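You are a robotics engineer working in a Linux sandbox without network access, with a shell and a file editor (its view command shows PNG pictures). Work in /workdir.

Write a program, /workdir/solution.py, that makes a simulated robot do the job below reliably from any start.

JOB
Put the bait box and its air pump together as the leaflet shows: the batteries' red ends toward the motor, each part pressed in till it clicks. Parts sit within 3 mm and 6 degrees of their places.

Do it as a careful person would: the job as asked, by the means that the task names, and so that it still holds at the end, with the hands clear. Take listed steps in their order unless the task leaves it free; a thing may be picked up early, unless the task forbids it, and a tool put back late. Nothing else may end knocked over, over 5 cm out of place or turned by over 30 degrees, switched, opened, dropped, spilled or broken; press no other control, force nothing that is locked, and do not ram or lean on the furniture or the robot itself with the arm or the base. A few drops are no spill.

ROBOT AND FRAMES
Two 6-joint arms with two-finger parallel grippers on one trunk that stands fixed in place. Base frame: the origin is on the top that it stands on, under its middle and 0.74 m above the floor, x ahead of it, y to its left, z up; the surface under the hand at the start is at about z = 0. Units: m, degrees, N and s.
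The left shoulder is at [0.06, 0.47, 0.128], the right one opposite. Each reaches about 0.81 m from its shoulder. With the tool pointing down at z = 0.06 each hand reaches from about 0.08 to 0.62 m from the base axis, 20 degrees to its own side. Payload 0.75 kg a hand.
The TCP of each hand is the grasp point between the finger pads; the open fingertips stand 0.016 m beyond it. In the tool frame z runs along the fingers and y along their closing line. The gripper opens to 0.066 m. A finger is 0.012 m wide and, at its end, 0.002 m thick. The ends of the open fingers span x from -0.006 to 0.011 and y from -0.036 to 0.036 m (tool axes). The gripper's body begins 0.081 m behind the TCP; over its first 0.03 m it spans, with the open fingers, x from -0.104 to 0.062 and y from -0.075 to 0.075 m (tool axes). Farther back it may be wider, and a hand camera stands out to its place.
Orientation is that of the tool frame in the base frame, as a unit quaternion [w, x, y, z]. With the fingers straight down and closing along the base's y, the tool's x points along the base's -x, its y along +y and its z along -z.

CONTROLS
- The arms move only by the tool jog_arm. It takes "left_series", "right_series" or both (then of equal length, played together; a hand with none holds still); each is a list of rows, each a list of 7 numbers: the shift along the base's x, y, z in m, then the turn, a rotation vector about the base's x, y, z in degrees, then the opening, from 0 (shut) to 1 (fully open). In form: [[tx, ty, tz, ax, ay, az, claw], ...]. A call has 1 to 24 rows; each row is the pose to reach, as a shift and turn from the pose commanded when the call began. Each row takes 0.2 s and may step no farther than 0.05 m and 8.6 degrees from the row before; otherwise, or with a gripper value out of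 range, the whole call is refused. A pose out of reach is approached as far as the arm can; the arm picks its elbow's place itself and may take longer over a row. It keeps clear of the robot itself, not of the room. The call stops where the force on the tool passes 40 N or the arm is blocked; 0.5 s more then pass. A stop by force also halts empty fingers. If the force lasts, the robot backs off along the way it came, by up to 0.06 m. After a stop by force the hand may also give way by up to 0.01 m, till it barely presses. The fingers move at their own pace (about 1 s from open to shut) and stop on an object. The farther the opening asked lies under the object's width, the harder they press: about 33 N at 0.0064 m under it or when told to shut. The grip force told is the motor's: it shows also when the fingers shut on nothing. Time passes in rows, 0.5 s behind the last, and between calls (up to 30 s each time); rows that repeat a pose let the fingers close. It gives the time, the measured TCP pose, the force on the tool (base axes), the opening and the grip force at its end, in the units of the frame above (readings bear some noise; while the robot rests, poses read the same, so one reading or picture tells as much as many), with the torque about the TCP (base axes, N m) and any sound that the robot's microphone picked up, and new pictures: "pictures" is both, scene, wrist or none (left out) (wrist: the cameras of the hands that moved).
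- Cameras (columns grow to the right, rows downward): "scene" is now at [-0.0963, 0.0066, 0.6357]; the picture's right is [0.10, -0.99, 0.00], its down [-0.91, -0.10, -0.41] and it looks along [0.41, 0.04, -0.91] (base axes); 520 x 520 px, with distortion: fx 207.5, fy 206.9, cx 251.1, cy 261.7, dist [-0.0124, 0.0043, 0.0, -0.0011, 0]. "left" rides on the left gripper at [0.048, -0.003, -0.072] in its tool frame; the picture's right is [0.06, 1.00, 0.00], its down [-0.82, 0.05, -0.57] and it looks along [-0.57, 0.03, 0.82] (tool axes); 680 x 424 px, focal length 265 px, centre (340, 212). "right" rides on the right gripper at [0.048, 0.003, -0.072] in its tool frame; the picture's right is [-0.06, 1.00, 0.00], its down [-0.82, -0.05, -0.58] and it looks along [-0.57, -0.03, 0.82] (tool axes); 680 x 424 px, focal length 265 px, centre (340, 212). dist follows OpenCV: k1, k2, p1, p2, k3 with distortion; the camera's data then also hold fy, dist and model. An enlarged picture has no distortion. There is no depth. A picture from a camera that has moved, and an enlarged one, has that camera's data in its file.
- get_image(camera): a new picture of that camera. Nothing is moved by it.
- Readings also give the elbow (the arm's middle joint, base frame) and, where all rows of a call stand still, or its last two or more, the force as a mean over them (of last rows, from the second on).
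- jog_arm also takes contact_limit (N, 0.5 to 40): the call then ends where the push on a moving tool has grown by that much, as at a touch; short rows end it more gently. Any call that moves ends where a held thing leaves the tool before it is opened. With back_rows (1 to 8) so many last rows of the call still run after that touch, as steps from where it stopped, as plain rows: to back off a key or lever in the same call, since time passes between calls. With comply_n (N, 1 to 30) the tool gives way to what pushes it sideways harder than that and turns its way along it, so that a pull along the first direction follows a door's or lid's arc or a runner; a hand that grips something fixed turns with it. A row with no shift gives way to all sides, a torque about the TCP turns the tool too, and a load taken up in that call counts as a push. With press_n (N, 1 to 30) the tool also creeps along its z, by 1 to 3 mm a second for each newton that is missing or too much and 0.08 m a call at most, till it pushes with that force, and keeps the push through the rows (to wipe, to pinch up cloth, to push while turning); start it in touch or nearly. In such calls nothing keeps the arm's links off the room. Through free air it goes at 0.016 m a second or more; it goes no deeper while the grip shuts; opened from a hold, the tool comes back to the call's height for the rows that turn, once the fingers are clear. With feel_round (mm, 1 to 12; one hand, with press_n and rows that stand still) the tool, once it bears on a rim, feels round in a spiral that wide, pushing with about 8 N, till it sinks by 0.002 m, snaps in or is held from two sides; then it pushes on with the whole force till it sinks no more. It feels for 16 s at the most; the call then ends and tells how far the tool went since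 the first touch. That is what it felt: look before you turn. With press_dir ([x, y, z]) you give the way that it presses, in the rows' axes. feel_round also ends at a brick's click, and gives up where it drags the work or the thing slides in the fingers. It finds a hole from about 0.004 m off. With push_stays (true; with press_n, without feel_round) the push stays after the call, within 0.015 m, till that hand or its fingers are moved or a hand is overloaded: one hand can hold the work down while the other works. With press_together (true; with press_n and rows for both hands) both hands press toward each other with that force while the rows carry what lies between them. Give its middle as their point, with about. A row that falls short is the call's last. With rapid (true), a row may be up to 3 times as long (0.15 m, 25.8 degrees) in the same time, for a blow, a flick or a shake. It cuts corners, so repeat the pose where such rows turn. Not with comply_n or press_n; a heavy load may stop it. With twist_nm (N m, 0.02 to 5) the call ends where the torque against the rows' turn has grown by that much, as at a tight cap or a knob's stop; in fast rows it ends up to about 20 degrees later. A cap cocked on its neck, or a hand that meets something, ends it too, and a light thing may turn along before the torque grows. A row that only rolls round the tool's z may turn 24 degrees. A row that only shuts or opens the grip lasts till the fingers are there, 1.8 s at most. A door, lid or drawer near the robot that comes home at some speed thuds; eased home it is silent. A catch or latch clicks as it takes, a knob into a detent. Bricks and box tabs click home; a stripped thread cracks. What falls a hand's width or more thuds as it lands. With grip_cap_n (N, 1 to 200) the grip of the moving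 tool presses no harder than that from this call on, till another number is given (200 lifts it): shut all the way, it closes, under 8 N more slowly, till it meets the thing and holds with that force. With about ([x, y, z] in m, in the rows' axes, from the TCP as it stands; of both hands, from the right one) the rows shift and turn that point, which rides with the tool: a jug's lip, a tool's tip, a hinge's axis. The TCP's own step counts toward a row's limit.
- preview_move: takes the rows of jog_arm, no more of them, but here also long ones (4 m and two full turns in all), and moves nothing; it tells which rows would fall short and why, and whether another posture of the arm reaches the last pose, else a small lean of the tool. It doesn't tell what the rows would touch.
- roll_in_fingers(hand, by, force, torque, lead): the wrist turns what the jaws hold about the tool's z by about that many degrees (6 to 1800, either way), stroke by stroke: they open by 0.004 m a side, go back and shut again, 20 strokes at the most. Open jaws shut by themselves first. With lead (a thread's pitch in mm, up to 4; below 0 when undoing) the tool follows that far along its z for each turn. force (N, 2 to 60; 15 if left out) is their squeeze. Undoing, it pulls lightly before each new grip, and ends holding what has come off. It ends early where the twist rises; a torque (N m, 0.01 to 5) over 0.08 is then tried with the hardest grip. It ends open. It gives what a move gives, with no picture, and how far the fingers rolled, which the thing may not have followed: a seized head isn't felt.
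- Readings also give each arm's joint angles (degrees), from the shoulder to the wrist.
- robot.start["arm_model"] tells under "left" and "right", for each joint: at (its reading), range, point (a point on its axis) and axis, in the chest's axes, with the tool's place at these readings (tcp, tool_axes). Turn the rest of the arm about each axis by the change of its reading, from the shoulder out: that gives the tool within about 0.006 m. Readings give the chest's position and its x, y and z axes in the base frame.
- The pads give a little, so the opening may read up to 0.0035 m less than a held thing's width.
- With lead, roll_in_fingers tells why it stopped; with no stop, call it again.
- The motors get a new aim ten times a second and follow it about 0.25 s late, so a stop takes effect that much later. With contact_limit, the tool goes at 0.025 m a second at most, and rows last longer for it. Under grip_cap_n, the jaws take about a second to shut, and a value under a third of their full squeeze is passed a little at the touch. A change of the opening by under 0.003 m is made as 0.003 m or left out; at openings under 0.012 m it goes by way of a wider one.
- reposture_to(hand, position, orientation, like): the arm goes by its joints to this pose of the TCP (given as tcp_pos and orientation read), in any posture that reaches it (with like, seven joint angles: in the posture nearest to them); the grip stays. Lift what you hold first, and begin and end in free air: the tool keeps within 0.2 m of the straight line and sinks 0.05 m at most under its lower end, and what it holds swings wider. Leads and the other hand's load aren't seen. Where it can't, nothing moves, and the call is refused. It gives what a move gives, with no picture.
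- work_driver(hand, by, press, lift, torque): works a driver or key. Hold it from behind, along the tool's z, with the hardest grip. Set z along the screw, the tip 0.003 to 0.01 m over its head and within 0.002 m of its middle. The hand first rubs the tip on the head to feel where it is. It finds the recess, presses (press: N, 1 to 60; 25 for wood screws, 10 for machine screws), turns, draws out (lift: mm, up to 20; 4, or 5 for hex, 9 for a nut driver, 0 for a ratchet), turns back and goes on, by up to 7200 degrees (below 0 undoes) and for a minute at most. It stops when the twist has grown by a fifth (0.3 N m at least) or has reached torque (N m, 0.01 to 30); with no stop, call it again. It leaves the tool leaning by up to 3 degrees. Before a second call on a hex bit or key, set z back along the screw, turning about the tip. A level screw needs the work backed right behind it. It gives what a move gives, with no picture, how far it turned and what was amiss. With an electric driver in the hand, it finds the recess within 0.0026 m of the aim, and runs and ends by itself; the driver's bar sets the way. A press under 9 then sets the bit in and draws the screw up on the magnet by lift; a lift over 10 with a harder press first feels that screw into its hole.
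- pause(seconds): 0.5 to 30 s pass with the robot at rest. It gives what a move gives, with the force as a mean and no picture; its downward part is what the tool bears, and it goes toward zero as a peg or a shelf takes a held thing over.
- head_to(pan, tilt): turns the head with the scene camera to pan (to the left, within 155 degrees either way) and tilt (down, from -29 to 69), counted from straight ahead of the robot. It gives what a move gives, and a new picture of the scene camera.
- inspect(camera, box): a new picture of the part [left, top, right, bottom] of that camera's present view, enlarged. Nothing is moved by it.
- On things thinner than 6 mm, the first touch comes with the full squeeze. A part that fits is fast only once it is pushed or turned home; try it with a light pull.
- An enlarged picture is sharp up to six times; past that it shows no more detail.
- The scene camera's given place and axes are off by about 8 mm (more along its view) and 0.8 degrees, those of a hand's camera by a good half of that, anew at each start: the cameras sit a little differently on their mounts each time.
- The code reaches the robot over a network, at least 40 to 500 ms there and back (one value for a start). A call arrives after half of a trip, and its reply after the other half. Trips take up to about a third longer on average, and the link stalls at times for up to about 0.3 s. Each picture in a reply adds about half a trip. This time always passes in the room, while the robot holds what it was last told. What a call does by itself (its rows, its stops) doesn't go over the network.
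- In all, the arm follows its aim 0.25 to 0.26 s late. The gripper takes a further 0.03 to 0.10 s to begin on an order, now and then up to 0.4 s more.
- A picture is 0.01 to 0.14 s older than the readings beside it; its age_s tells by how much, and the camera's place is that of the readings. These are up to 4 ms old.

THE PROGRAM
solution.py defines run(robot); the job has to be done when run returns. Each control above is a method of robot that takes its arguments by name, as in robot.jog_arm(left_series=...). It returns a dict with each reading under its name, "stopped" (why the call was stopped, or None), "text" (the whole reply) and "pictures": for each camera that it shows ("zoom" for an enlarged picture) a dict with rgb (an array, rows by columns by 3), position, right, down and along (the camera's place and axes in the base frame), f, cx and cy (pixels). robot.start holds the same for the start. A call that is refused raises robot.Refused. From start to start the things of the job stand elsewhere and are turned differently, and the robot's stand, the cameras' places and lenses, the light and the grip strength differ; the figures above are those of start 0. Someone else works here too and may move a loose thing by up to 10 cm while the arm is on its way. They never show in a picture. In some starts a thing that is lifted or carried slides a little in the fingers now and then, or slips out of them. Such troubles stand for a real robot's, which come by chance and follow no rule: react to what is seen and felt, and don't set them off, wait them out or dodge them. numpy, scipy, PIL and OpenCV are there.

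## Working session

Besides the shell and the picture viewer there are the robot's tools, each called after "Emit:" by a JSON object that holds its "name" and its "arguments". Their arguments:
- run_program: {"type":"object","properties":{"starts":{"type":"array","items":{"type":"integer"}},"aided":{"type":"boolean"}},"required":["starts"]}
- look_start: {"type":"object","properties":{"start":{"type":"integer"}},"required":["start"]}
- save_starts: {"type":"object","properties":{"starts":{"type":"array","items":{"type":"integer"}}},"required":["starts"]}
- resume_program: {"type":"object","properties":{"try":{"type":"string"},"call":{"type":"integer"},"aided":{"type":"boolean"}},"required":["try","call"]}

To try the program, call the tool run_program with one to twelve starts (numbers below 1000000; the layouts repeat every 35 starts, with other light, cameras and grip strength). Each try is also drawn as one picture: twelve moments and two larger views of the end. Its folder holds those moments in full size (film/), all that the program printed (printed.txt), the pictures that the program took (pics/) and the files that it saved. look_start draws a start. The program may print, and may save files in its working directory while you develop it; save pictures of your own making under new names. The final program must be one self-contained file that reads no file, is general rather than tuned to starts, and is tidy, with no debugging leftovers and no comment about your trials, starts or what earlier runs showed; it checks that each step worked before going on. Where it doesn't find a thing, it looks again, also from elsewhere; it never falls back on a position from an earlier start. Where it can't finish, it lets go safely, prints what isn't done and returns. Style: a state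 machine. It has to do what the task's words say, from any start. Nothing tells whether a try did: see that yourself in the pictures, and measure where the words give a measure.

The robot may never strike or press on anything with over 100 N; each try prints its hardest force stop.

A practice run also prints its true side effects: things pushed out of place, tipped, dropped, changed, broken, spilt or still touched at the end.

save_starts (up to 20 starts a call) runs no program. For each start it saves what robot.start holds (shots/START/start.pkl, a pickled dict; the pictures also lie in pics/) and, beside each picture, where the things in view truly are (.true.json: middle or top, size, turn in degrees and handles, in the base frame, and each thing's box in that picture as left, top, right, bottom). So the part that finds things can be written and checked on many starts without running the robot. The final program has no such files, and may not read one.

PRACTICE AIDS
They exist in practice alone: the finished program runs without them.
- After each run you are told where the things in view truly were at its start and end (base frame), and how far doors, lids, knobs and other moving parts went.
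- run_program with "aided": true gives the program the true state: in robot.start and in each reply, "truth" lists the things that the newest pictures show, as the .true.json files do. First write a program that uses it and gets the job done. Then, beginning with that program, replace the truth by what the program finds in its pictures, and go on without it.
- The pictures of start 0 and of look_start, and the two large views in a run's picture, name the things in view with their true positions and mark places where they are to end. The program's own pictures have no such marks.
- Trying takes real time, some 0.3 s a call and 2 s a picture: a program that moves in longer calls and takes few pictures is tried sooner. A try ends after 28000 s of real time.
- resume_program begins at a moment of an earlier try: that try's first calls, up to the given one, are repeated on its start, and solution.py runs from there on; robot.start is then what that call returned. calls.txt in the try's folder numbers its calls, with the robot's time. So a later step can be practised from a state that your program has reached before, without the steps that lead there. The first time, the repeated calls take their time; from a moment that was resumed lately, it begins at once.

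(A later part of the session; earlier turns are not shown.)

View /workdir/v/a.png

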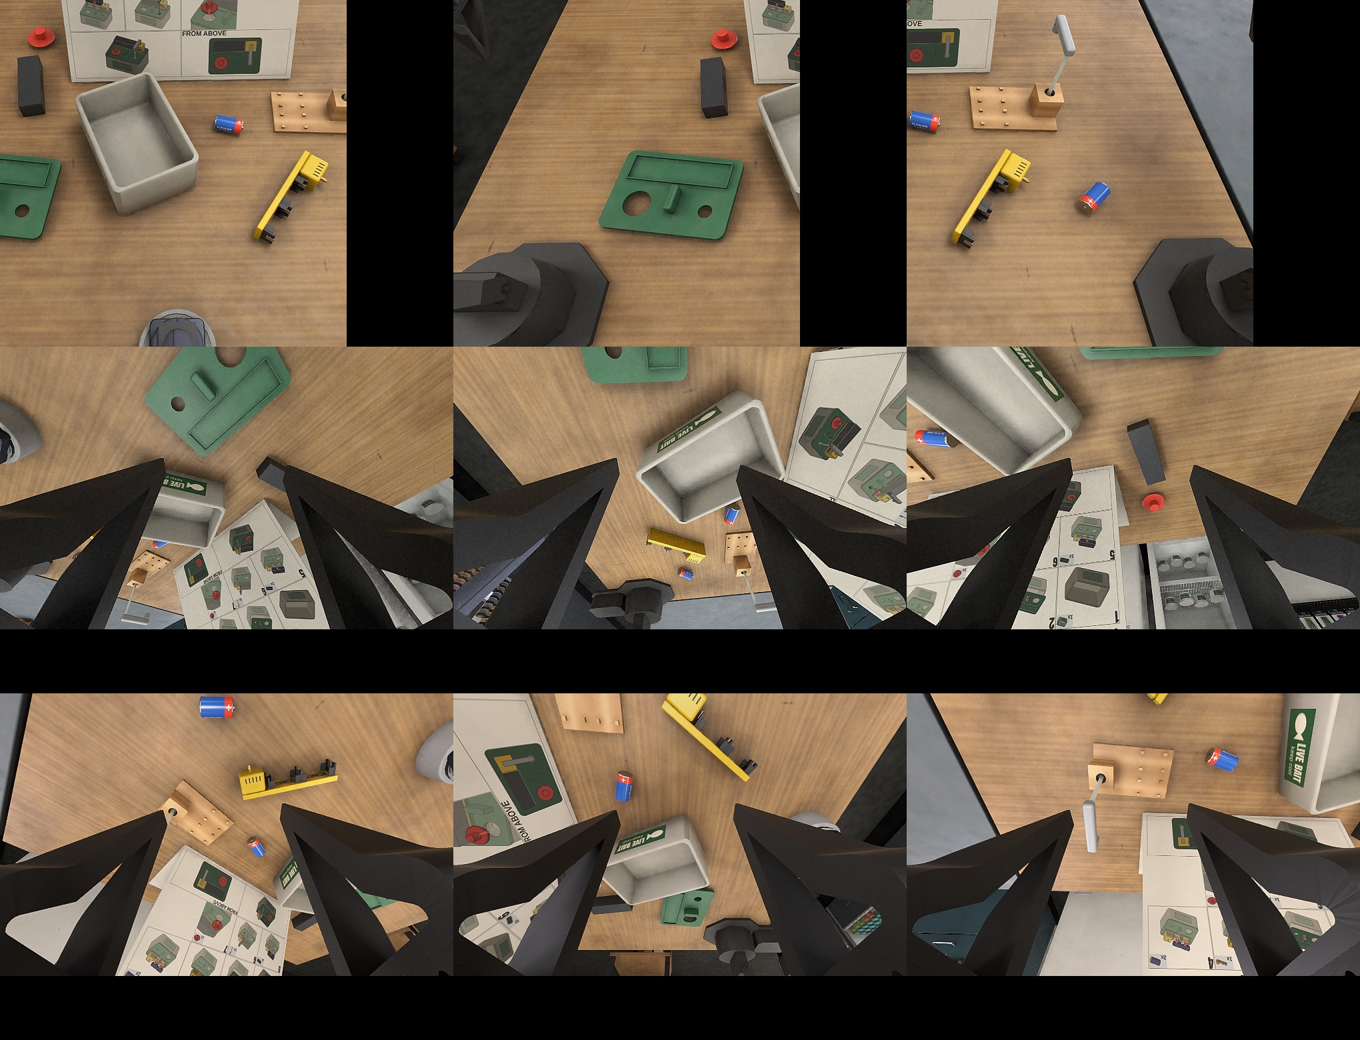

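```bash
cd /workdir && ls -la . src ex && wc -l src/*.py && cat mk.sh && cat src/a_geom.py src/b_shape.py
```

```text
.:
total 108
drwxr-xr-x  9 agent agent  4096 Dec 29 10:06 .
drwxr-xr-x 22 root  root   4096 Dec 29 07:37 ..
drwxr-xr-x  2 agent agent  4096 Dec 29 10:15 ex
-rw-r--r--  1 agent agent   522 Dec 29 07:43 lay.py
-rwxr-xr-x  1 agent agent   196 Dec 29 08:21 mk.sh
-rw-r--r--  1 agent agent   547 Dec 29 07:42 mont.py
drwxr-xr-x  2 agent agent  4096 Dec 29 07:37 pics
drwxr-xr-x 37 agent agent  4096 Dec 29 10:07 runs
drwxr-xr-x 27 agent agent  4096 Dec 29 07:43 shots
-rw-r--r--  1 agent agent 58356 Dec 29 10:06 solution.py
drwxr-xr-x  2 agent agent  4096 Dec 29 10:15 src
drwxr-xr-x  3 agent agent  4096 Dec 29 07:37 start0
drwxr-xr-x  2 agent agent  4096 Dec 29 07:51 v

ex:
total 168
drwxr-xr-x 2 agent agent 4096 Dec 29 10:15 .
drwxr-xr-x 9 agent agent 4096 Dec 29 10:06 ..
-rw-r--r-- 1 agent agent 2860 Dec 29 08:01 base.py
-rw-r--r-- 1 agent agent 1585 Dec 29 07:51 cols.py
-rw-r--r-- 1 agent agent  812 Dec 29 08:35 dev.py
-rw-r--r-- 1 agent agent 3493 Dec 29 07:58 dims.py
-rw-r--r-- 1 agent agent  974 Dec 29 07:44 e1.py
-rw-r--r-- 1 agent agent 2441 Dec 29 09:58 e10.py
-rw-r--r-- 1 agent agent 1857 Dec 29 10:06 e11.py
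-rw-r--r-- 1 agent agent 1123 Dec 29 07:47 e2.py
-rw-r--r-- 1 agent agent  642 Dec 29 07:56 e3.py
-rw-r--r-- 1 agent agent 1258 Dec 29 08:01 e4.py
-rw-r--r-- 1 agent agent 1828 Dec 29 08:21 e5.py
-rw-r--r-- 1 agent agent 1361 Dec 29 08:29 e6.py
-rw-r--r-- 1 agent agent 3354 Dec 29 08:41 e7.py
-rw-r--r-- 1 agent agent 5678 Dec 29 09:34 e8.py
-rw-r--r-- 1 agent agent 1620 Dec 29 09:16 e9.py
-rw-r--r-- 1 agent agent 5228 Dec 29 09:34 hook.py
-rw-r--r-- 1 agent agent 3163 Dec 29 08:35 old_kin.py
-rw-r--r-- 1 agent agent 3375 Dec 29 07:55 opt.py
-rw-r--r-- 1 agent agent 1584 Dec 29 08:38 plan_test.py
-rw-r--r-- 1 agent agent 1165 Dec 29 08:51 plan_test2.py
-rw-r--r-- 1 agent agent  609 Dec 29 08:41 r1.py
-rw-r--r-- 1 agent agent 1058 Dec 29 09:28 rev.py
-rw-r--r-- 1 agent agent 1371 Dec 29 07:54 t1.py
-rw-r--r-- 1 agent agent 1422 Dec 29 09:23 t10.py
-rw-r--r-- 1 agent agent 1039 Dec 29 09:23 t11.py
-rw-r--r-- 1 agent agent  823 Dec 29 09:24 t12.py
-rw-r--r-- 1 agent agent  634 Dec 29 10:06 t13.py
-rw-r--r-- 1 agent agent 1242 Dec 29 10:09 t14.py
-rw-r--r-- 1 agent agent 1245 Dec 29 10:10 t15.py
-rw-r--r-- 1 agent agent  355 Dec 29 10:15 t16.py
-rw-r--r-- 1 agent agent  655 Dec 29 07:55 t2.py
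-rw-r--r-- 1 agent agent 1451 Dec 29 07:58 t3.py
-rw-r--r-- 1 agent agent 3156 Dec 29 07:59 t4.py
-rw-r--r-- 1 agent agent  744 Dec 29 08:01 t5.py
-rw-r--r-- 1 agent agent 2036 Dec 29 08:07 t6.py
-rw-r--r-- 1 agent agent 1840 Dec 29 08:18 t7.py
-rw-r--r-- 1 agent agent  417 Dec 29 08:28 t8.py
-rw-r--r-- 1 agent agent  656 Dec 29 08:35 t9.py

src:
total 80
drwxr-xr-x 2 agent agent  4096 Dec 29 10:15 .
drwxr-xr-x 9 agent agent  4096 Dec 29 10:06 ..
-rw-r--r-- 1 agent agent  2177 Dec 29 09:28 a_geom.py
-rw-r--r-- 1 agent agent  7936 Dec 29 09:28 b_shape.py
-rw-r--r-- 1 agent agent  3684 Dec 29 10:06 c_parts.py
-rw-r--r-- 1 agent agent 11259 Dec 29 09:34 d_vision.py
-rw-r--r-- 1 agent agent  6297 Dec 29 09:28 e_kin.py
-rw-r--r-- 1 agent agent 10590 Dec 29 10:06 f_arm.py
-rw-r--r-- 1 agent agent 11995 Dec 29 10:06 g_plan.py
-rw-r--r-- 1 agent agent  5007 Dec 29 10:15 h_find.py
-rw-r--r-- 1 agent agent  2547 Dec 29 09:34 i_cell.py
   80 src/a_geom.py
  160 src/b_shape.py
   63 src/c_parts.py
  219 src/d_vision.py
  136 src/e_kin.py
  207 src/f_arm.py
  232 src/g_plan.py
   92 src/h_find.py
   59 src/i_cell.py
 1248 total
#!/bin/bash
# usage: mk.sh [extra files]  -> solution.py from src plus extras
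cat src/*.py "$@" > solution.py && python3 -c "import ast;ast.parse(open('solution.py').read())" && wc -l solution.py
"""Assemble the aerated bait box: lid, pump, batteries, cover, air pipe, hatch plug."""
import itertools
from dataclasses import dataclass, field

import cv2
import numpy as np
from scipy.spatial.transform import Rotation

MM = 0.001
DEG = np.pi / 180
X, Y, Z = np.eye(3)


# ---------------------------------------------------------------- rigid motions

def turn(vector):
    """Rotation matrix of a rotation vector in radians."""
    return cv2.Rodrigues(np.asarray(vector, float))[0]


def turn_vector(matrix):
    return Rotation.from_matrix(matrix).as_rotvec()


def pose(position=(0, 0, 0), axes=None):
    result = np.eye(4)
    result[:3, 3] = position
    if axes is not None:
        result[:3, :3] = axes
    return result


def inverse(frame):
    return pose(-frame[:3, :3].T @ frame[:3, 3], frame[:3, :3].T)


def carry(frame, points):
    return np.asarray(points, float) @ frame[:3, :3].T + frame[:3, 3]


def shifted(frame, shift):
    return pose(frame[:3, 3] + shift, frame[:3, :3])


def nudged(frame, step):
    """The frame shifted by step[:3] and turned about its own origin by step[3:]."""
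    return pose(frame[:3, 3] + step[:3], turn(step[3:]) @ frame[:3, :3])


def difference(frame, origin):
    """The step that nudges origin onto frame."""
    return np.r_[frame[:3, 3] - origin[:3, 3], turn_vector(frame[:3, :3] @ origin[:3, :3].T)]


def line(first, last, shift, angle):
    """Frames from after the first up to the last, no farther apart than a shift and an angle."""
    step = difference(last, first)
    count = int(max(norm(step[:3]) / shift, norm(step[3:]) / angle)) + 1
    return [nudged(first, step * (k + 1) / count) for k in range(count)]


def heading(frame):
    return np.arctan2(frame[1, 0], frame[0, 0])


def norm(vector):
    return np.linalg.norm(vector, axis=-1)


def unit(vector):
    return vector / np.maximum(norm(vector), 1e-12)[..., None]


def wrapped(angle):
    return (angle + np.pi) % (2 * np.pi) - np.pi


def spread(shift, rotation):
    """Covariance of a pose from its standard deviations along and about the axes."""
    return np.diag(np.r_[np.broadcast_to(shift, 3), np.broadcast_to(rotation, 3)] ** 2.0)

# ---------------------------------------------------------------- solids and their outlines

GREEN, YELLOW, RED, BLUE, PALE, DARK, WOOD, OTHER, ROBOT = range(9)
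NOTHING = -1
VIVID = (GREEN, YELLOW, RED, BLUE)
ALONG_X, ALONG_Y = turn(90 * DEG * Y), turn(-90 * DEG * X)


class Solid:
    """An upright prism on a rounded rectangle, which covers boxes and cylinders; given in mm."""

    def __init__(self, colour, centre, size, corner=0.0, bevel=0.0, axes=None, holes=(), traced=True):
        self.colour, self.holes, self.traced = colour, holes, traced
        self.frame = pose(np.array(centre, float) * MM, axes)
        self.half = np.array(size, float) * MM / 2
        self.bevel = bevel * MM
        self.corner = max(corner, bevel) * MM
        self.radius = norm(self.half)
        self.planes = self.bounding_planes()

    def bounding_planes(self):
        angles = np.arange(0, 360, 15 if self.corner > 5 * MM else 45 if self.corner > MM else 90) * DEG
        ring = np.c_[np.cos(angles), np.sin(angles), 0 * angles]
        normals = np.vstack([ring, Z, -Z] + ([unit(ring + Z), unit(ring - Z)] if self.bevel > MM else []))
        core = self.half - [self.corner, self.corner, self.bevel]
        reach = np.abs(normals) @ core + norm(normals[:, :2]) * (self.corner - self.bevel) + self.bevel
        normals = normals @ self.frame[:3, :3].T
        return normals, reach + normals @ self.frame[:3, 3]

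    def span(self, eye, rays):
        """The distances at which rays from the eye enter and leave the solid's hull."""
        normals, reach = self.planes
        rate = rays @ normals.T
        rate[np.abs(rate) < 1e-9] = 1e-9
        meet = (reach - normals @ eye) / rate
        return np.where(rate < 0, meet, -np.inf).max(1), np.where(rate > 0, meet, np.inf).min(1)

    def hit(self, eye, rays):
        """The distance along each ray to the solid's surface."""
        offset = self.frame[:3, 3] - eye
        near = offset @ offset - (rays @ offset) ** 2 < self.radius ** 2
        result = np.full(len(rays), np.inf)
        if near.any():
            enter, leave = self.span(eye, rays[near])
            for hole in self.holes:
                first, last = hole.span(eye, rays[near])
                enter = np.where((first <= enter) & (enter < last), last, enter)
            result[near] = np.where((enter < leave) & (enter > 0), enter, np.inf)
        return result

    def distance(self, points):
        """Signed distance of points from the solid's hull."""
        local = np.abs(carry(inverse(self.frame), points))
        plan = local[:, :2] - self.half[:2] + self.corner
        side = norm(np.maximum(plan, 0)) + np.minimum(plan.max(1), 0) - self.corner
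        both = np.c_[side, local[:, 2] - self.half[2]]
        return norm(np.maximum(both, 0)) + np.minimum(both.max(1), 0)

    def shell(self, step):
        """Points spread over the faces of the solid's bounding box."""
        ticks = [np.linspace(-half, half, int(np.ceil(2 * half / step)) + 1) for half in self.half]
        grid = np.array(list(itertools.product(*ticks)))
        return carry(self.frame, grid[(np.abs(grid) > self.half - 1e-6).any(1)])

    def profile(self, step):
        """Evenly spaced points round the rounded rectangle, with their outward normals."""
        core = self.half[:2] - self.corner
        points, normals = [], []
        for k, signs in enumerate([(1, 1), (-1, 1), (-1, -1), (1, -1)]):
            centre, before = core * signs, core * (signs[1], -signs[0])
            count = int(round(norm(centre - before) / step))
            share = (np.arange(count)[:, None] + 0.5) / max(count, 1)
            facing = np.array([np.cos(k * np.pi / 2), np.sin(k * np.pi / 2)])
            points.append(before + share * (centre - before) + self.corner * facing)
            normals.append(np.tile(facing, (count, 1)))
            count = int(round(self.corner * np.pi / 2 / step))
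            angles = (k + (np.arange(count) + 0.5) / max(count, 1)) * np.pi / 2
            normals.append(np.c_[np.cos(angles), np.sin(angles)])
            points.append(centre + self.corner * normals[-1])
        points, normals = np.vstack(points), np.vstack(normals)
        return np.c_[points, 0 * points[:, 0]], np.c_[normals, 0 * points[:, 0]]

    def outline(self, eye, step, hollow=False):
        """Points of the silhouette seen from the eye, with the normals that point off the material."""
        eye = carry(inverse(self.frame), eye)
        rim, side = self.profile(step)
        side = -side if hollow else side
        points, normals = [], []
        for cap in (Z, -Z):
            spine = rim - self.bevel * side + cap * (self.half[2] - self.bevel)
            sight = eye - spine
            to_side, to_cap = (sight * side).sum(1), sight @ cap
            edge = to_side * to_cap < 0
            normals.append(unit(np.abs(to_cap[edge, None]) * side[edge] + np.abs(to_side[edge, None]) * cap))
            points.append(spine[edge] + self.bevel * normals[-1])
        count = 0 if hollow else int(round(2 * (self.half[2] - self.bevel) / step))
        heights = ((np.arange(count) + 0.5) / max(count, 1) * 2 - 1) * (self.half[2] - self.bevel)
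        for signs, way in itertools.product(itertools.product((1, -1), repeat=2), (1, -1)):
            centre = (self.half[:2] - self.corner) * signs
            sight = eye[:2] - centre
            if count and norm(sight) > self.corner:
                angle = np.arctan2(sight[1], sight[0]) + way * np.arccos(self.corner / norm(sight))
                normal = np.array([np.cos(angle), np.sin(angle), 0])
                if (normal[:2] * signs >= 0).all():
                    points.append(np.r_[centre, 0] + self.corner * normal + heights[:, None] * Z)
                    normals.append(np.tile(normal, (count, 1)))
        return carry(self.frame, np.vstack(points)), np.vstack(normals) @ self.frame[:3, :3].T


def block(colour, xs, ys, zs, **rest):
    spans = np.array([xs, ys, zs], float)
    return Solid(colour, spans.mean(1), np.abs(spans[:, 1] - spans[:, 0]), **rest)


def post(colour, x, y, zs, diameter, **rest):
    return Solid(colour, (x, y, np.mean(zs)), (diameter, diameter, zs[1] - zs[0]), diameter / 2, **rest)


def roller(colour, xs, diameter, **rest):
    return Solid(colour, (np.mean(xs), 0, 0), (diameter, diameter, xs[1] - xs[0]), diameter / 2, axes=ALONG_X, **rest)


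@dataclass(eq=False)
class Body:
    """A shape, which is a list of solids, at a pose."""
    name: str
    solids: list
    frame: np.ndarray = field(default_factory=pose)

    def at(self, frame):
        return Body(self.name, self.solids, frame)

    def outline(self, eye, step):
        eye = carry(inverse(self.frame), eye)
        pieces = [(*piece.outline(eye, step, piece is not solid), solid.colour)
                  for solid in self.solids if solid.traced for piece in (solid, *solid.holes) if piece.traced]
        points, normals = (np.vstack([piece[k] for piece in pieces]) for k in (0, 1))
        colours = np.concatenate([np.full(len(piece[0]), piece[2]) for piece in pieces])
        return carry(self.frame, points), normals @ self.frame[:3, :3].T, colours

    def distance(self, points):
        local = carry(inverse(self.frame), points)
        return np.min([solid.distance(local) for solid in self.solids], axis=0)

    def shell(self, step=0.014):
        return carry(self.frame, np.vstack([solid.shell(step) for solid in self.solids]))


def cast(bodies, eye, rays):
    """Distance and colour of what each ray from the eye meets first."""
    depth, colour = np.full(len(rays), np.inf), np.full(len(rays), NOTHING)
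    for body in bodies:
        origin, local = carry(inverse(body.frame), eye), rays @ body.frame[:3, :3]
        for solid in body.solids:
            hit = solid.hit(origin, local)
            colour[hit < depth] = solid.colour
            depth = np.minimum(depth, hit)
    return depth, colour
```

```bash
cd /workdir && cat src/c_parts.py src/d_vision.py
```

```text
# ---------------------------------------------------------------- the parts, in mm

def cradle(x, wings):
    """A black end wall of a battery bay with its low side walls."""
    return [block(DARK, (x - 1.5, x + 1.5), (-16, 16), (10, 30)),
            *(block(DARK, np.add(wings, x), (side * 13.6, side * 16), (10, 24)) for side in (1, -1))]


SHAPES = {
    'box': [block(PALE, (-100, 100), (-70, 70), (0, 84), corner=14, bevel=4)],
    'lid': [block(GREEN, (-101, 101), (-71, 71), (7, 14), corner=13,
                  holes=(post(GREEN, -52, -26, (6.99, 14.01), 45), post(GREEN, 61, -28, (6.99, 14.01), 23))),
            block(GREEN, (4, 16), (-40, 2), (11, 38), bevel=3)],
    'pump': [block(YELLOW, (-82, 82), (-20, 20), (0, 10), bevel=2),
             block(YELLOW, (40, 82), (-20, 20), (10, 44), bevel=4),
             post(OTHER, 61, 0, (44, 55), 6, traced=False),
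             *cradle(-77, (0, 9.5)), *cradle(-22, (-9.5, 9.5)), *cradle(33, (-9.5, 0))],
    'battery': [roller(OTHER, (-25, -23.4), 25), roller(BLUE, (-23.4, 10.6), 26), roller(RED, (10.6, 21.7), 26),
                roller(OTHER, (21.7, 23), 25), roller(OTHER, (23, 25), 7, traced=False)],
    'cover': [block(DARK, (-60, 60), (-20, 20), (0, 33.5), bevel=0.8)],
    'plug': [post(RED, 0, 0, (0, 8), 42, bevel=0.6), post(RED, 0, 0, (8, 11), 54, bevel=0.6),
             post(RED, 0, 0, (11, 29), 21.5, bevel=0.6)],
    'pipe': [block(PALE, (-7, 7), (-7, 73), (126, 140), bevel=3), post(PALE, 0, 0, (50, 126), 6),
             post(PALE, 0, 66, (112, 126), 14), post(DARK, 0, 0, (0, 25), 16, traced=False)],
    'stand': [block(WOOD, (-120, 20), (-45, 45), (0, 14)), block(WOOD, (-20, 20), (-20, 20), (0, 50))],
    'leaflet': [Solid(PALE, (0, 70, 133), (420, 4, 302), axes=turn(-28 * DEG * X))],
}

HAND = [block(ROBOT, (-22, 26), (-75, 75), (-112, -76)), block(ROBOT, (-104, -22), (-22, 22), (-135, -81)),
        block(ROBOT, (26, 62), (-10, 10), (-92, -62)), block(ROBOT, (-32, 32), (-32, 32), (-215, -112))]
FIXTURES = [Body('pole', [post(ROBOT, -8, 0, (0, 400), 84)]),
            *(Body('mount', [post(ROBOT, 60, y, (0, 25), 200), post(ROBOT, 60, y, (25, 170), 200)]) for y in (470, -470))]


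class Finger:
    """The outline that one fingertip shows to its own hand's camera."""
    traced, holes, colour = True, (), DARK
    CORNERS = np.array([[-17.8, 4.5, -30], [-1.4, 0, 16], [8.4, 0, 16], [8.4, 1.9, 16], [14.7, 14.5, -14]]) * MM
    HULLS = (np.array([[-1.4, 0, 16], [8.4, 0, 16], [-1.4, 2, 16], [8.4, 2, 16], [-26, 6, -52], [-26, 26, -52],
                       [21, 5, -40], [21, 25, -40]]) * MM,
             np.array([[x, y, z] for x, z in ((20, -37), (27, -47), (30, -54), (27, -61), (10, -60))
                       for y in (5, 26.5)]) * MM)

    def __init__(self, side, opening):
        self.corners, *self.hulls = [(points + opening / 2 * Y) * (1, side, 1) for points in (self.CORNERS, *self.HULLS)]

    def outline(self, eye, step, hollow=False):
        points, normals = [], []
        for first, last in (self.corners[:2], self.corners[1:3], self.corners[3:]):
            share = np.linspace(0.08, 0.92, int(norm(last - first) / step))[:, None]
            points.append(first + share * (last - first))
            normal = unit(np.cross(last - first, points[-1] - eye))
            normals.append(normal * np.sign(normal @ (first - self.corners.mean(0)))[:, None])
        return np.vstack(points), np.vstack(normals)

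    def hit(self, eye, rays):
        return np.full(len(rays), np.inf)

    def shell(self):
        tip, root = self.hulls[0][:4], self.hulls[0][[4, 6, 5, 7]]
        return np.vstack([tip + share * (root - tip) for share in np.linspace(0, 1.2, 10)])


# ---------------------------------------------------------------- pictures

def soft(value):
    return 0.5 + 0.5 * np.tanh(value)


def tint(logs, colour):
    """How far log RGB values lean to a colour; about zero on the colour's border, one well inside it."""
    red, blue = logs[..., 0] - logs[..., 1], logs[..., 2] - logs[..., 1]
    light = logs.max(-1)
    if colour == GREEN:
        return np.minimum((-red - 0.06) / 0.12, (0.04 - blue) / 0.08)
    if colour == YELLOW:
        return np.minimum((-blue - 1.3 * red - 0.27) / 0.2, (red + 0.12) / 0.08)
    if colour == RED:
        return (red + 0.8 * blue - 0.2) / 0.18
    if colour == BLUE:
        return np.minimum((blue - red - 0.25) / 0.25, (blue - 0.06) / 0.12)
    if colour == WOOD:
        return np.min([(red - blue - 0.28) / 0.12, (red - 0.02) / 0.08, -tint(logs, RED), -tint(logs, YELLOW)], 0)
    if colour == PALE:
        return np.min([(0.35 - np.abs(red - blue)) / 0.14, (red + 0.12) / 0.05, (light - 4.3) / 0.3], 0)
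    return (5.3 - light) / 0.4 - np.maximum(logs.max(-1) - logs.min(-1) - 0.2, 0) / 0.16


def camera_frame(picture):
    """The camera's pose as read, with x to the right, y down and z along the view."""
    axes = np.c_[picture['right'], picture['down'], picture['along']]
    return pose(picture['position'], Rotation.from_matrix(axes).as_matrix())


class View:
    """A picture, and the link that stands for its pinhole camera."""

    def __init__(self, picture, camera):
        self.rgb, self.focal = picture['rgb'], picture['f']
        self.centre = np.array([picture['cx'], picture['cy']]) - 0.5
        self.camera, self.frame = camera, camera.frame
        self.logs = np.log(cv2.GaussianBlur(self.rgb.astype(np.float32), (0, 0), 0.6) + 10)
        self.size = np.array(self.rgb.shape[1::-1])
        self.robot = []
        self.masked = np.zeros(self.rgb.shape[:2], np.uint8)

    @property
    def eye(self):
        return self.frame[:3, 3]

    def project(self, points):
        local = carry(inverse(self.frame), points)
        depth = np.maximum(local[..., 2], 0.005)
        return local[..., :2] / depth[..., None] * self.focal + self.centre, depth

    def rays(self, pixels):
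        flat = (np.asarray(pixels, float) - self.centre) / self.focal
        return unit(np.concatenate([flat, np.ones_like(flat[..., :1])], -1)) @ self.frame[:3, :3].T

    def at_height(self, pixels, height):
        rays = self.rays(pixels)
        return self.eye + rays * ((height - self.eye[2]) / np.minimum(rays[..., 2:], -1e-3))

    def mask(self, points):
        """Leave out the part of the picture that the hull of these points covers."""
        hull = cv2.convexHull(np.clip(self.project(points)[0], -9000, 9000).astype(np.int32))
        cv2.fillConvexPoly(self.masked, hull, 1)
        cv2.polylines(self.masked, [hull], True, 1, 7)

    def shows(self, pixels, margin=4):
        inside = ((pixels >= margin) & (pixels < self.size - margin)).all(-1)
        spots = np.clip(pixels, 0, self.size - 1).astype(int)
        return inside & (self.masked[spots[..., 1], spots[..., 0]] == 0)


@dataclass
class Edges:
    """The visible outline points of some bodies in one view."""
    view: View
    points: np.ndarray
    normals: np.ndarray
    inside: np.ndarray
    outside: np.ndarray
    length: float

    def projected(self):
        """Pixels, outward directions in the picture, and pixels per metre."""
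        pixels, depth = self.view.project(self.points)
        local = self.normals @ self.view.frame[:3, :3]
        return pixels, unit(local[:, :2]), self.view.focal / depth

    def slopes(self, pivot):
        """How each point moves along its outward direction, in pixels, when the bodies are nudged about the pivot."""
        pixels, outward, scale = self.projected()
        slant = (outward * (pixels - self.view.centre)).sum(1) / self.view.focal
        gradient = (np.c_[outward, -slant] * scale[:, None]) @ self.view.frame[:3, :3].T
        return np.c_[gradient, np.cross(self.points - pivot, gradient)]

    def response(self, reach):
        """For each point and each offset within reach: how well an edge there fits the colours expected."""
        pixels, outward, _ = self.projected()
        offsets = np.arange(-reach - 3, reach + 4)
        spots = (pixels[:, None] + offsets[:, None] * outward[:, None]).astype(np.float32)
        along = (outward[:, None, ::-1] * (1, -1)).astype(np.float32)
        logs = np.mean([cv2.remap(self.view.logs, spots + k * along, None, cv2.INTER_LINEAR,
                                  borderMode=cv2.BORDER_REPLICATE) for k in (-1, 0, 1)], 0)
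        values = np.exp(logs / 2)
        strength = norm(values[:, 4:-2] - values[:, 2:-4])
        inner, outer = (logs[:, :-6] + logs[:, 1:-5]) / 2, (logs[:, 6:] + logs[:, 5:-1]) / 2
        match = np.zeros_like(strength)
        for colour in np.unique(self.inside):
            rows = self.inside == colour
            own, beyond = tint(inner[rows], colour), tint(outer[rows], colour)
            match[rows] = soft(3 * own + 1) * soft(3 * (own - beyond) - 2) * soft(2 + (colour == DARK) * 2 - 2 * beyond)
        for colour in set(self.outside) & set(VIVID):
            rows = self.outside == colour
            match[rows] *= 0.15 + 0.85 * soft(2 * tint(outer[rows], colour) + 1.5)
        return strength, match * np.tanh(strength / 0.8) * self.view.shows(spots[:, 3:-3])

    def candidates(self, reach):
        """Offsets and scores of the three best edges near each point."""
        strength, score = self.response(reach)
        before, middle, after = strength[:, :-2], strength[:, 1:-1], strength[:, 2:]
        peaks = np.where((middle >= before) & (middle > after), score[:, 1:-1], 0)
        best = np.argsort(-peaks, axis=1)[:, :3]
        before, middle, after, peaks = (np.take_along_axis(a, best, 1) for a in (before, middle, after, peaks))
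        fine = 0.5 * (before - after) / np.minimum(before - 2 * middle + after, -1e-6)
        return best - reach + 1 + np.clip(fine, -0.5, 0.5), peaks


def visible_edges(view, bodies, others):
    """The outline of the bodies where it stands against another colour and nothing hides it."""
    depth = min(max(norm(body.frame[:3, 3] - view.eye), 0.1) for body in bodies)
    step = np.clip(5 * depth / view.focal, 1.2 * MM, 4 * MM)
    points, normals, inside = (np.concatenate(a) for a in zip(*[body.outline(view.eye, step) for body in bodies]))
    pixels, depth = view.project(points)
    keep = view.shows(pixels) & (depth > 0.02)
    points, normals, inside, depth = points[keep], normals[keep], inside[keep], depth[keep]
    beside = points + normals * (0.3 * MM + 1.5 * depth / view.focal)[:, None] - view.eye
    met, outside = cast([*bodies, *others, *view.robot], view.eye, unit(beside))
    keep = (met > norm(beside) - 2.5 * MM) & (outside != inside) & ~((outside == ROBOT) & (inside == DARK))
    met, _ = cast([*others, *view.robot], view.eye, unit(points - view.eye))
    keep &= (met > norm(points - view.eye) - 2.5 * MM) & ((inside != OTHER) | np.isin(outside, VIVID))
    own = cast(bodies, view.eye, unit(points - normals * 0.5 * MM - view.eye))[1]
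    keep &= (own == inside) | (own == NOTHING)
    plain = inside == OTHER
    normals[plain], inside[plain], outside[plain] = -normals[plain], outside[plain], OTHER
    return Edges(view, points[keep], normals[keep], inside[keep], outside[keep], step)


# ---------------------------------------------------------------- fitting shapes to pictures

@dataclass
class Fit:
    """A fitted pose, with the share and the length of the visible outline that lie on edges there."""
    frame: np.ndarray
    evidence: np.ndarray
    share: float
    length: float


def coarse_step(outlines, pivot, covariance, random):
    """Search the prior's range at random for the nudge that lays the outlines on matching edges."""
    spread = np.linalg.cholesky(covariance)
    tables = []
    for edges in outlines:
        slopes = edges.slopes(pivot)
        reach = int(np.clip(2.5 * np.percentile(norm(slopes @ spread), 80), 6, 90))
        tables.append((slopes, reach, edges.response(reach)[1].astype(np.float32)))
    best = np.zeros((1, 6))
    for width in (1.0, 0.5, 0.25, 0.12, 0.06):
        trials = np.vstack([best, best[random.integers(len(best), size=700)] + width * random.normal(size=(700, 6))])
        total = -0.004 * (trials ** 2).sum(1) * sum(len(slopes) for slopes, _, _ in tables)
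        for slopes, reach, score in tables:
            blur = max(1.0, width * reach / 8)
            widened = cv2.GaussianBlur(cv2.dilate(score, np.ones((1, 2 * int(blur / 2) + 1), np.uint8)),
                                       (2 * int(3 * blur) + 1, 1), blur)
            offsets = np.rint(trials @ (slopes @ spread).T).astype(int)
            found = widened[np.arange(len(slopes)), np.clip(offsets + reach, 0, 2 * reach)]
            total += (found * (np.abs(offsets) <= reach)).sum(1)
        best = trials[np.argsort(-total)[:12]]
    return spread @ best[0]


def fit(bodies, frame, prior, views, others=(), search=True):
    """Move bodies that ride on a frame until their outlines lie on the pictures' edges.

    The prior is the information on the frame as given; the evidence returned is that of the pictures alone.
    """
    start, result = frame, Fit(frame, np.zeros((6, 6)), 0.0, 0.0)
    mounts = [inverse(frame) @ body.frame for body in bodies]

    def outlines():
        moved = [body.at(frame @ mount) for body, mount in zip(bodies, mounts)]
        return [edges for edges in (visible_edges(view, moved, others) for view in views) if len(edges.points) > 3]

    random = np.random.default_rng(0)
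    for narrowing in (1.0, 0.15) if search else ():
        if seen := outlines():
            frame = nudged(frame, coarse_step(seen, frame[:3, 3], np.linalg.inv(prior) * narrowing, random))
    for reach, widths in ((10, (5, 4, 3, 2)), (6, (3, 2, 1.5, 1)), (4, (1.5, 1, 1, 1))):
        if not (seen := outlines()):
            return result
        slopes = np.vstack([edges.slopes(frame[:3, 3]) for edges in seen])
        offsets, scores = (np.vstack(a) for a in zip(*[edges.candidates(reach) for edges in seen]))
        noise = np.concatenate([np.hypot(0.5, 0.2 * MM * edges.projected()[2]) for edges in seen])
        lengths = np.concatenate([np.full(len(edges.points), edges.length) for edges in seen])
        step, behind = np.zeros(6), difference(frame, start)
        for width in widths:
            misses = offsets - (slopes @ step)[:, None]
            likely = scores * np.exp(-0.5 * (misses / (1.3 * width * noise[:, None])) ** 2)
            likely /= likely.sum(1, keepdims=True) + 0.15
            weight = likely.sum(1) * lengths / 0.012 / noise ** 2
            evidence = slopes.T @ (slopes * weight[:, None])
            pull = slopes.T @ ((likely * misses).sum(1) * lengths / 0.012 / noise ** 2)
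            step += np.linalg.solve(evidence + prior, pull - prior @ (behind + step))
        frame = nudged(frame, step)
        close = ((np.abs(offsets - (slopes @ step)[:, None]) < 2.2 * noise[:, None]) & (scores > 0.15)).any(1)
        result = Fit(frame, evidence, lengths[close].sum() / lengths.sum(), lengths[close].sum())
    return result
```

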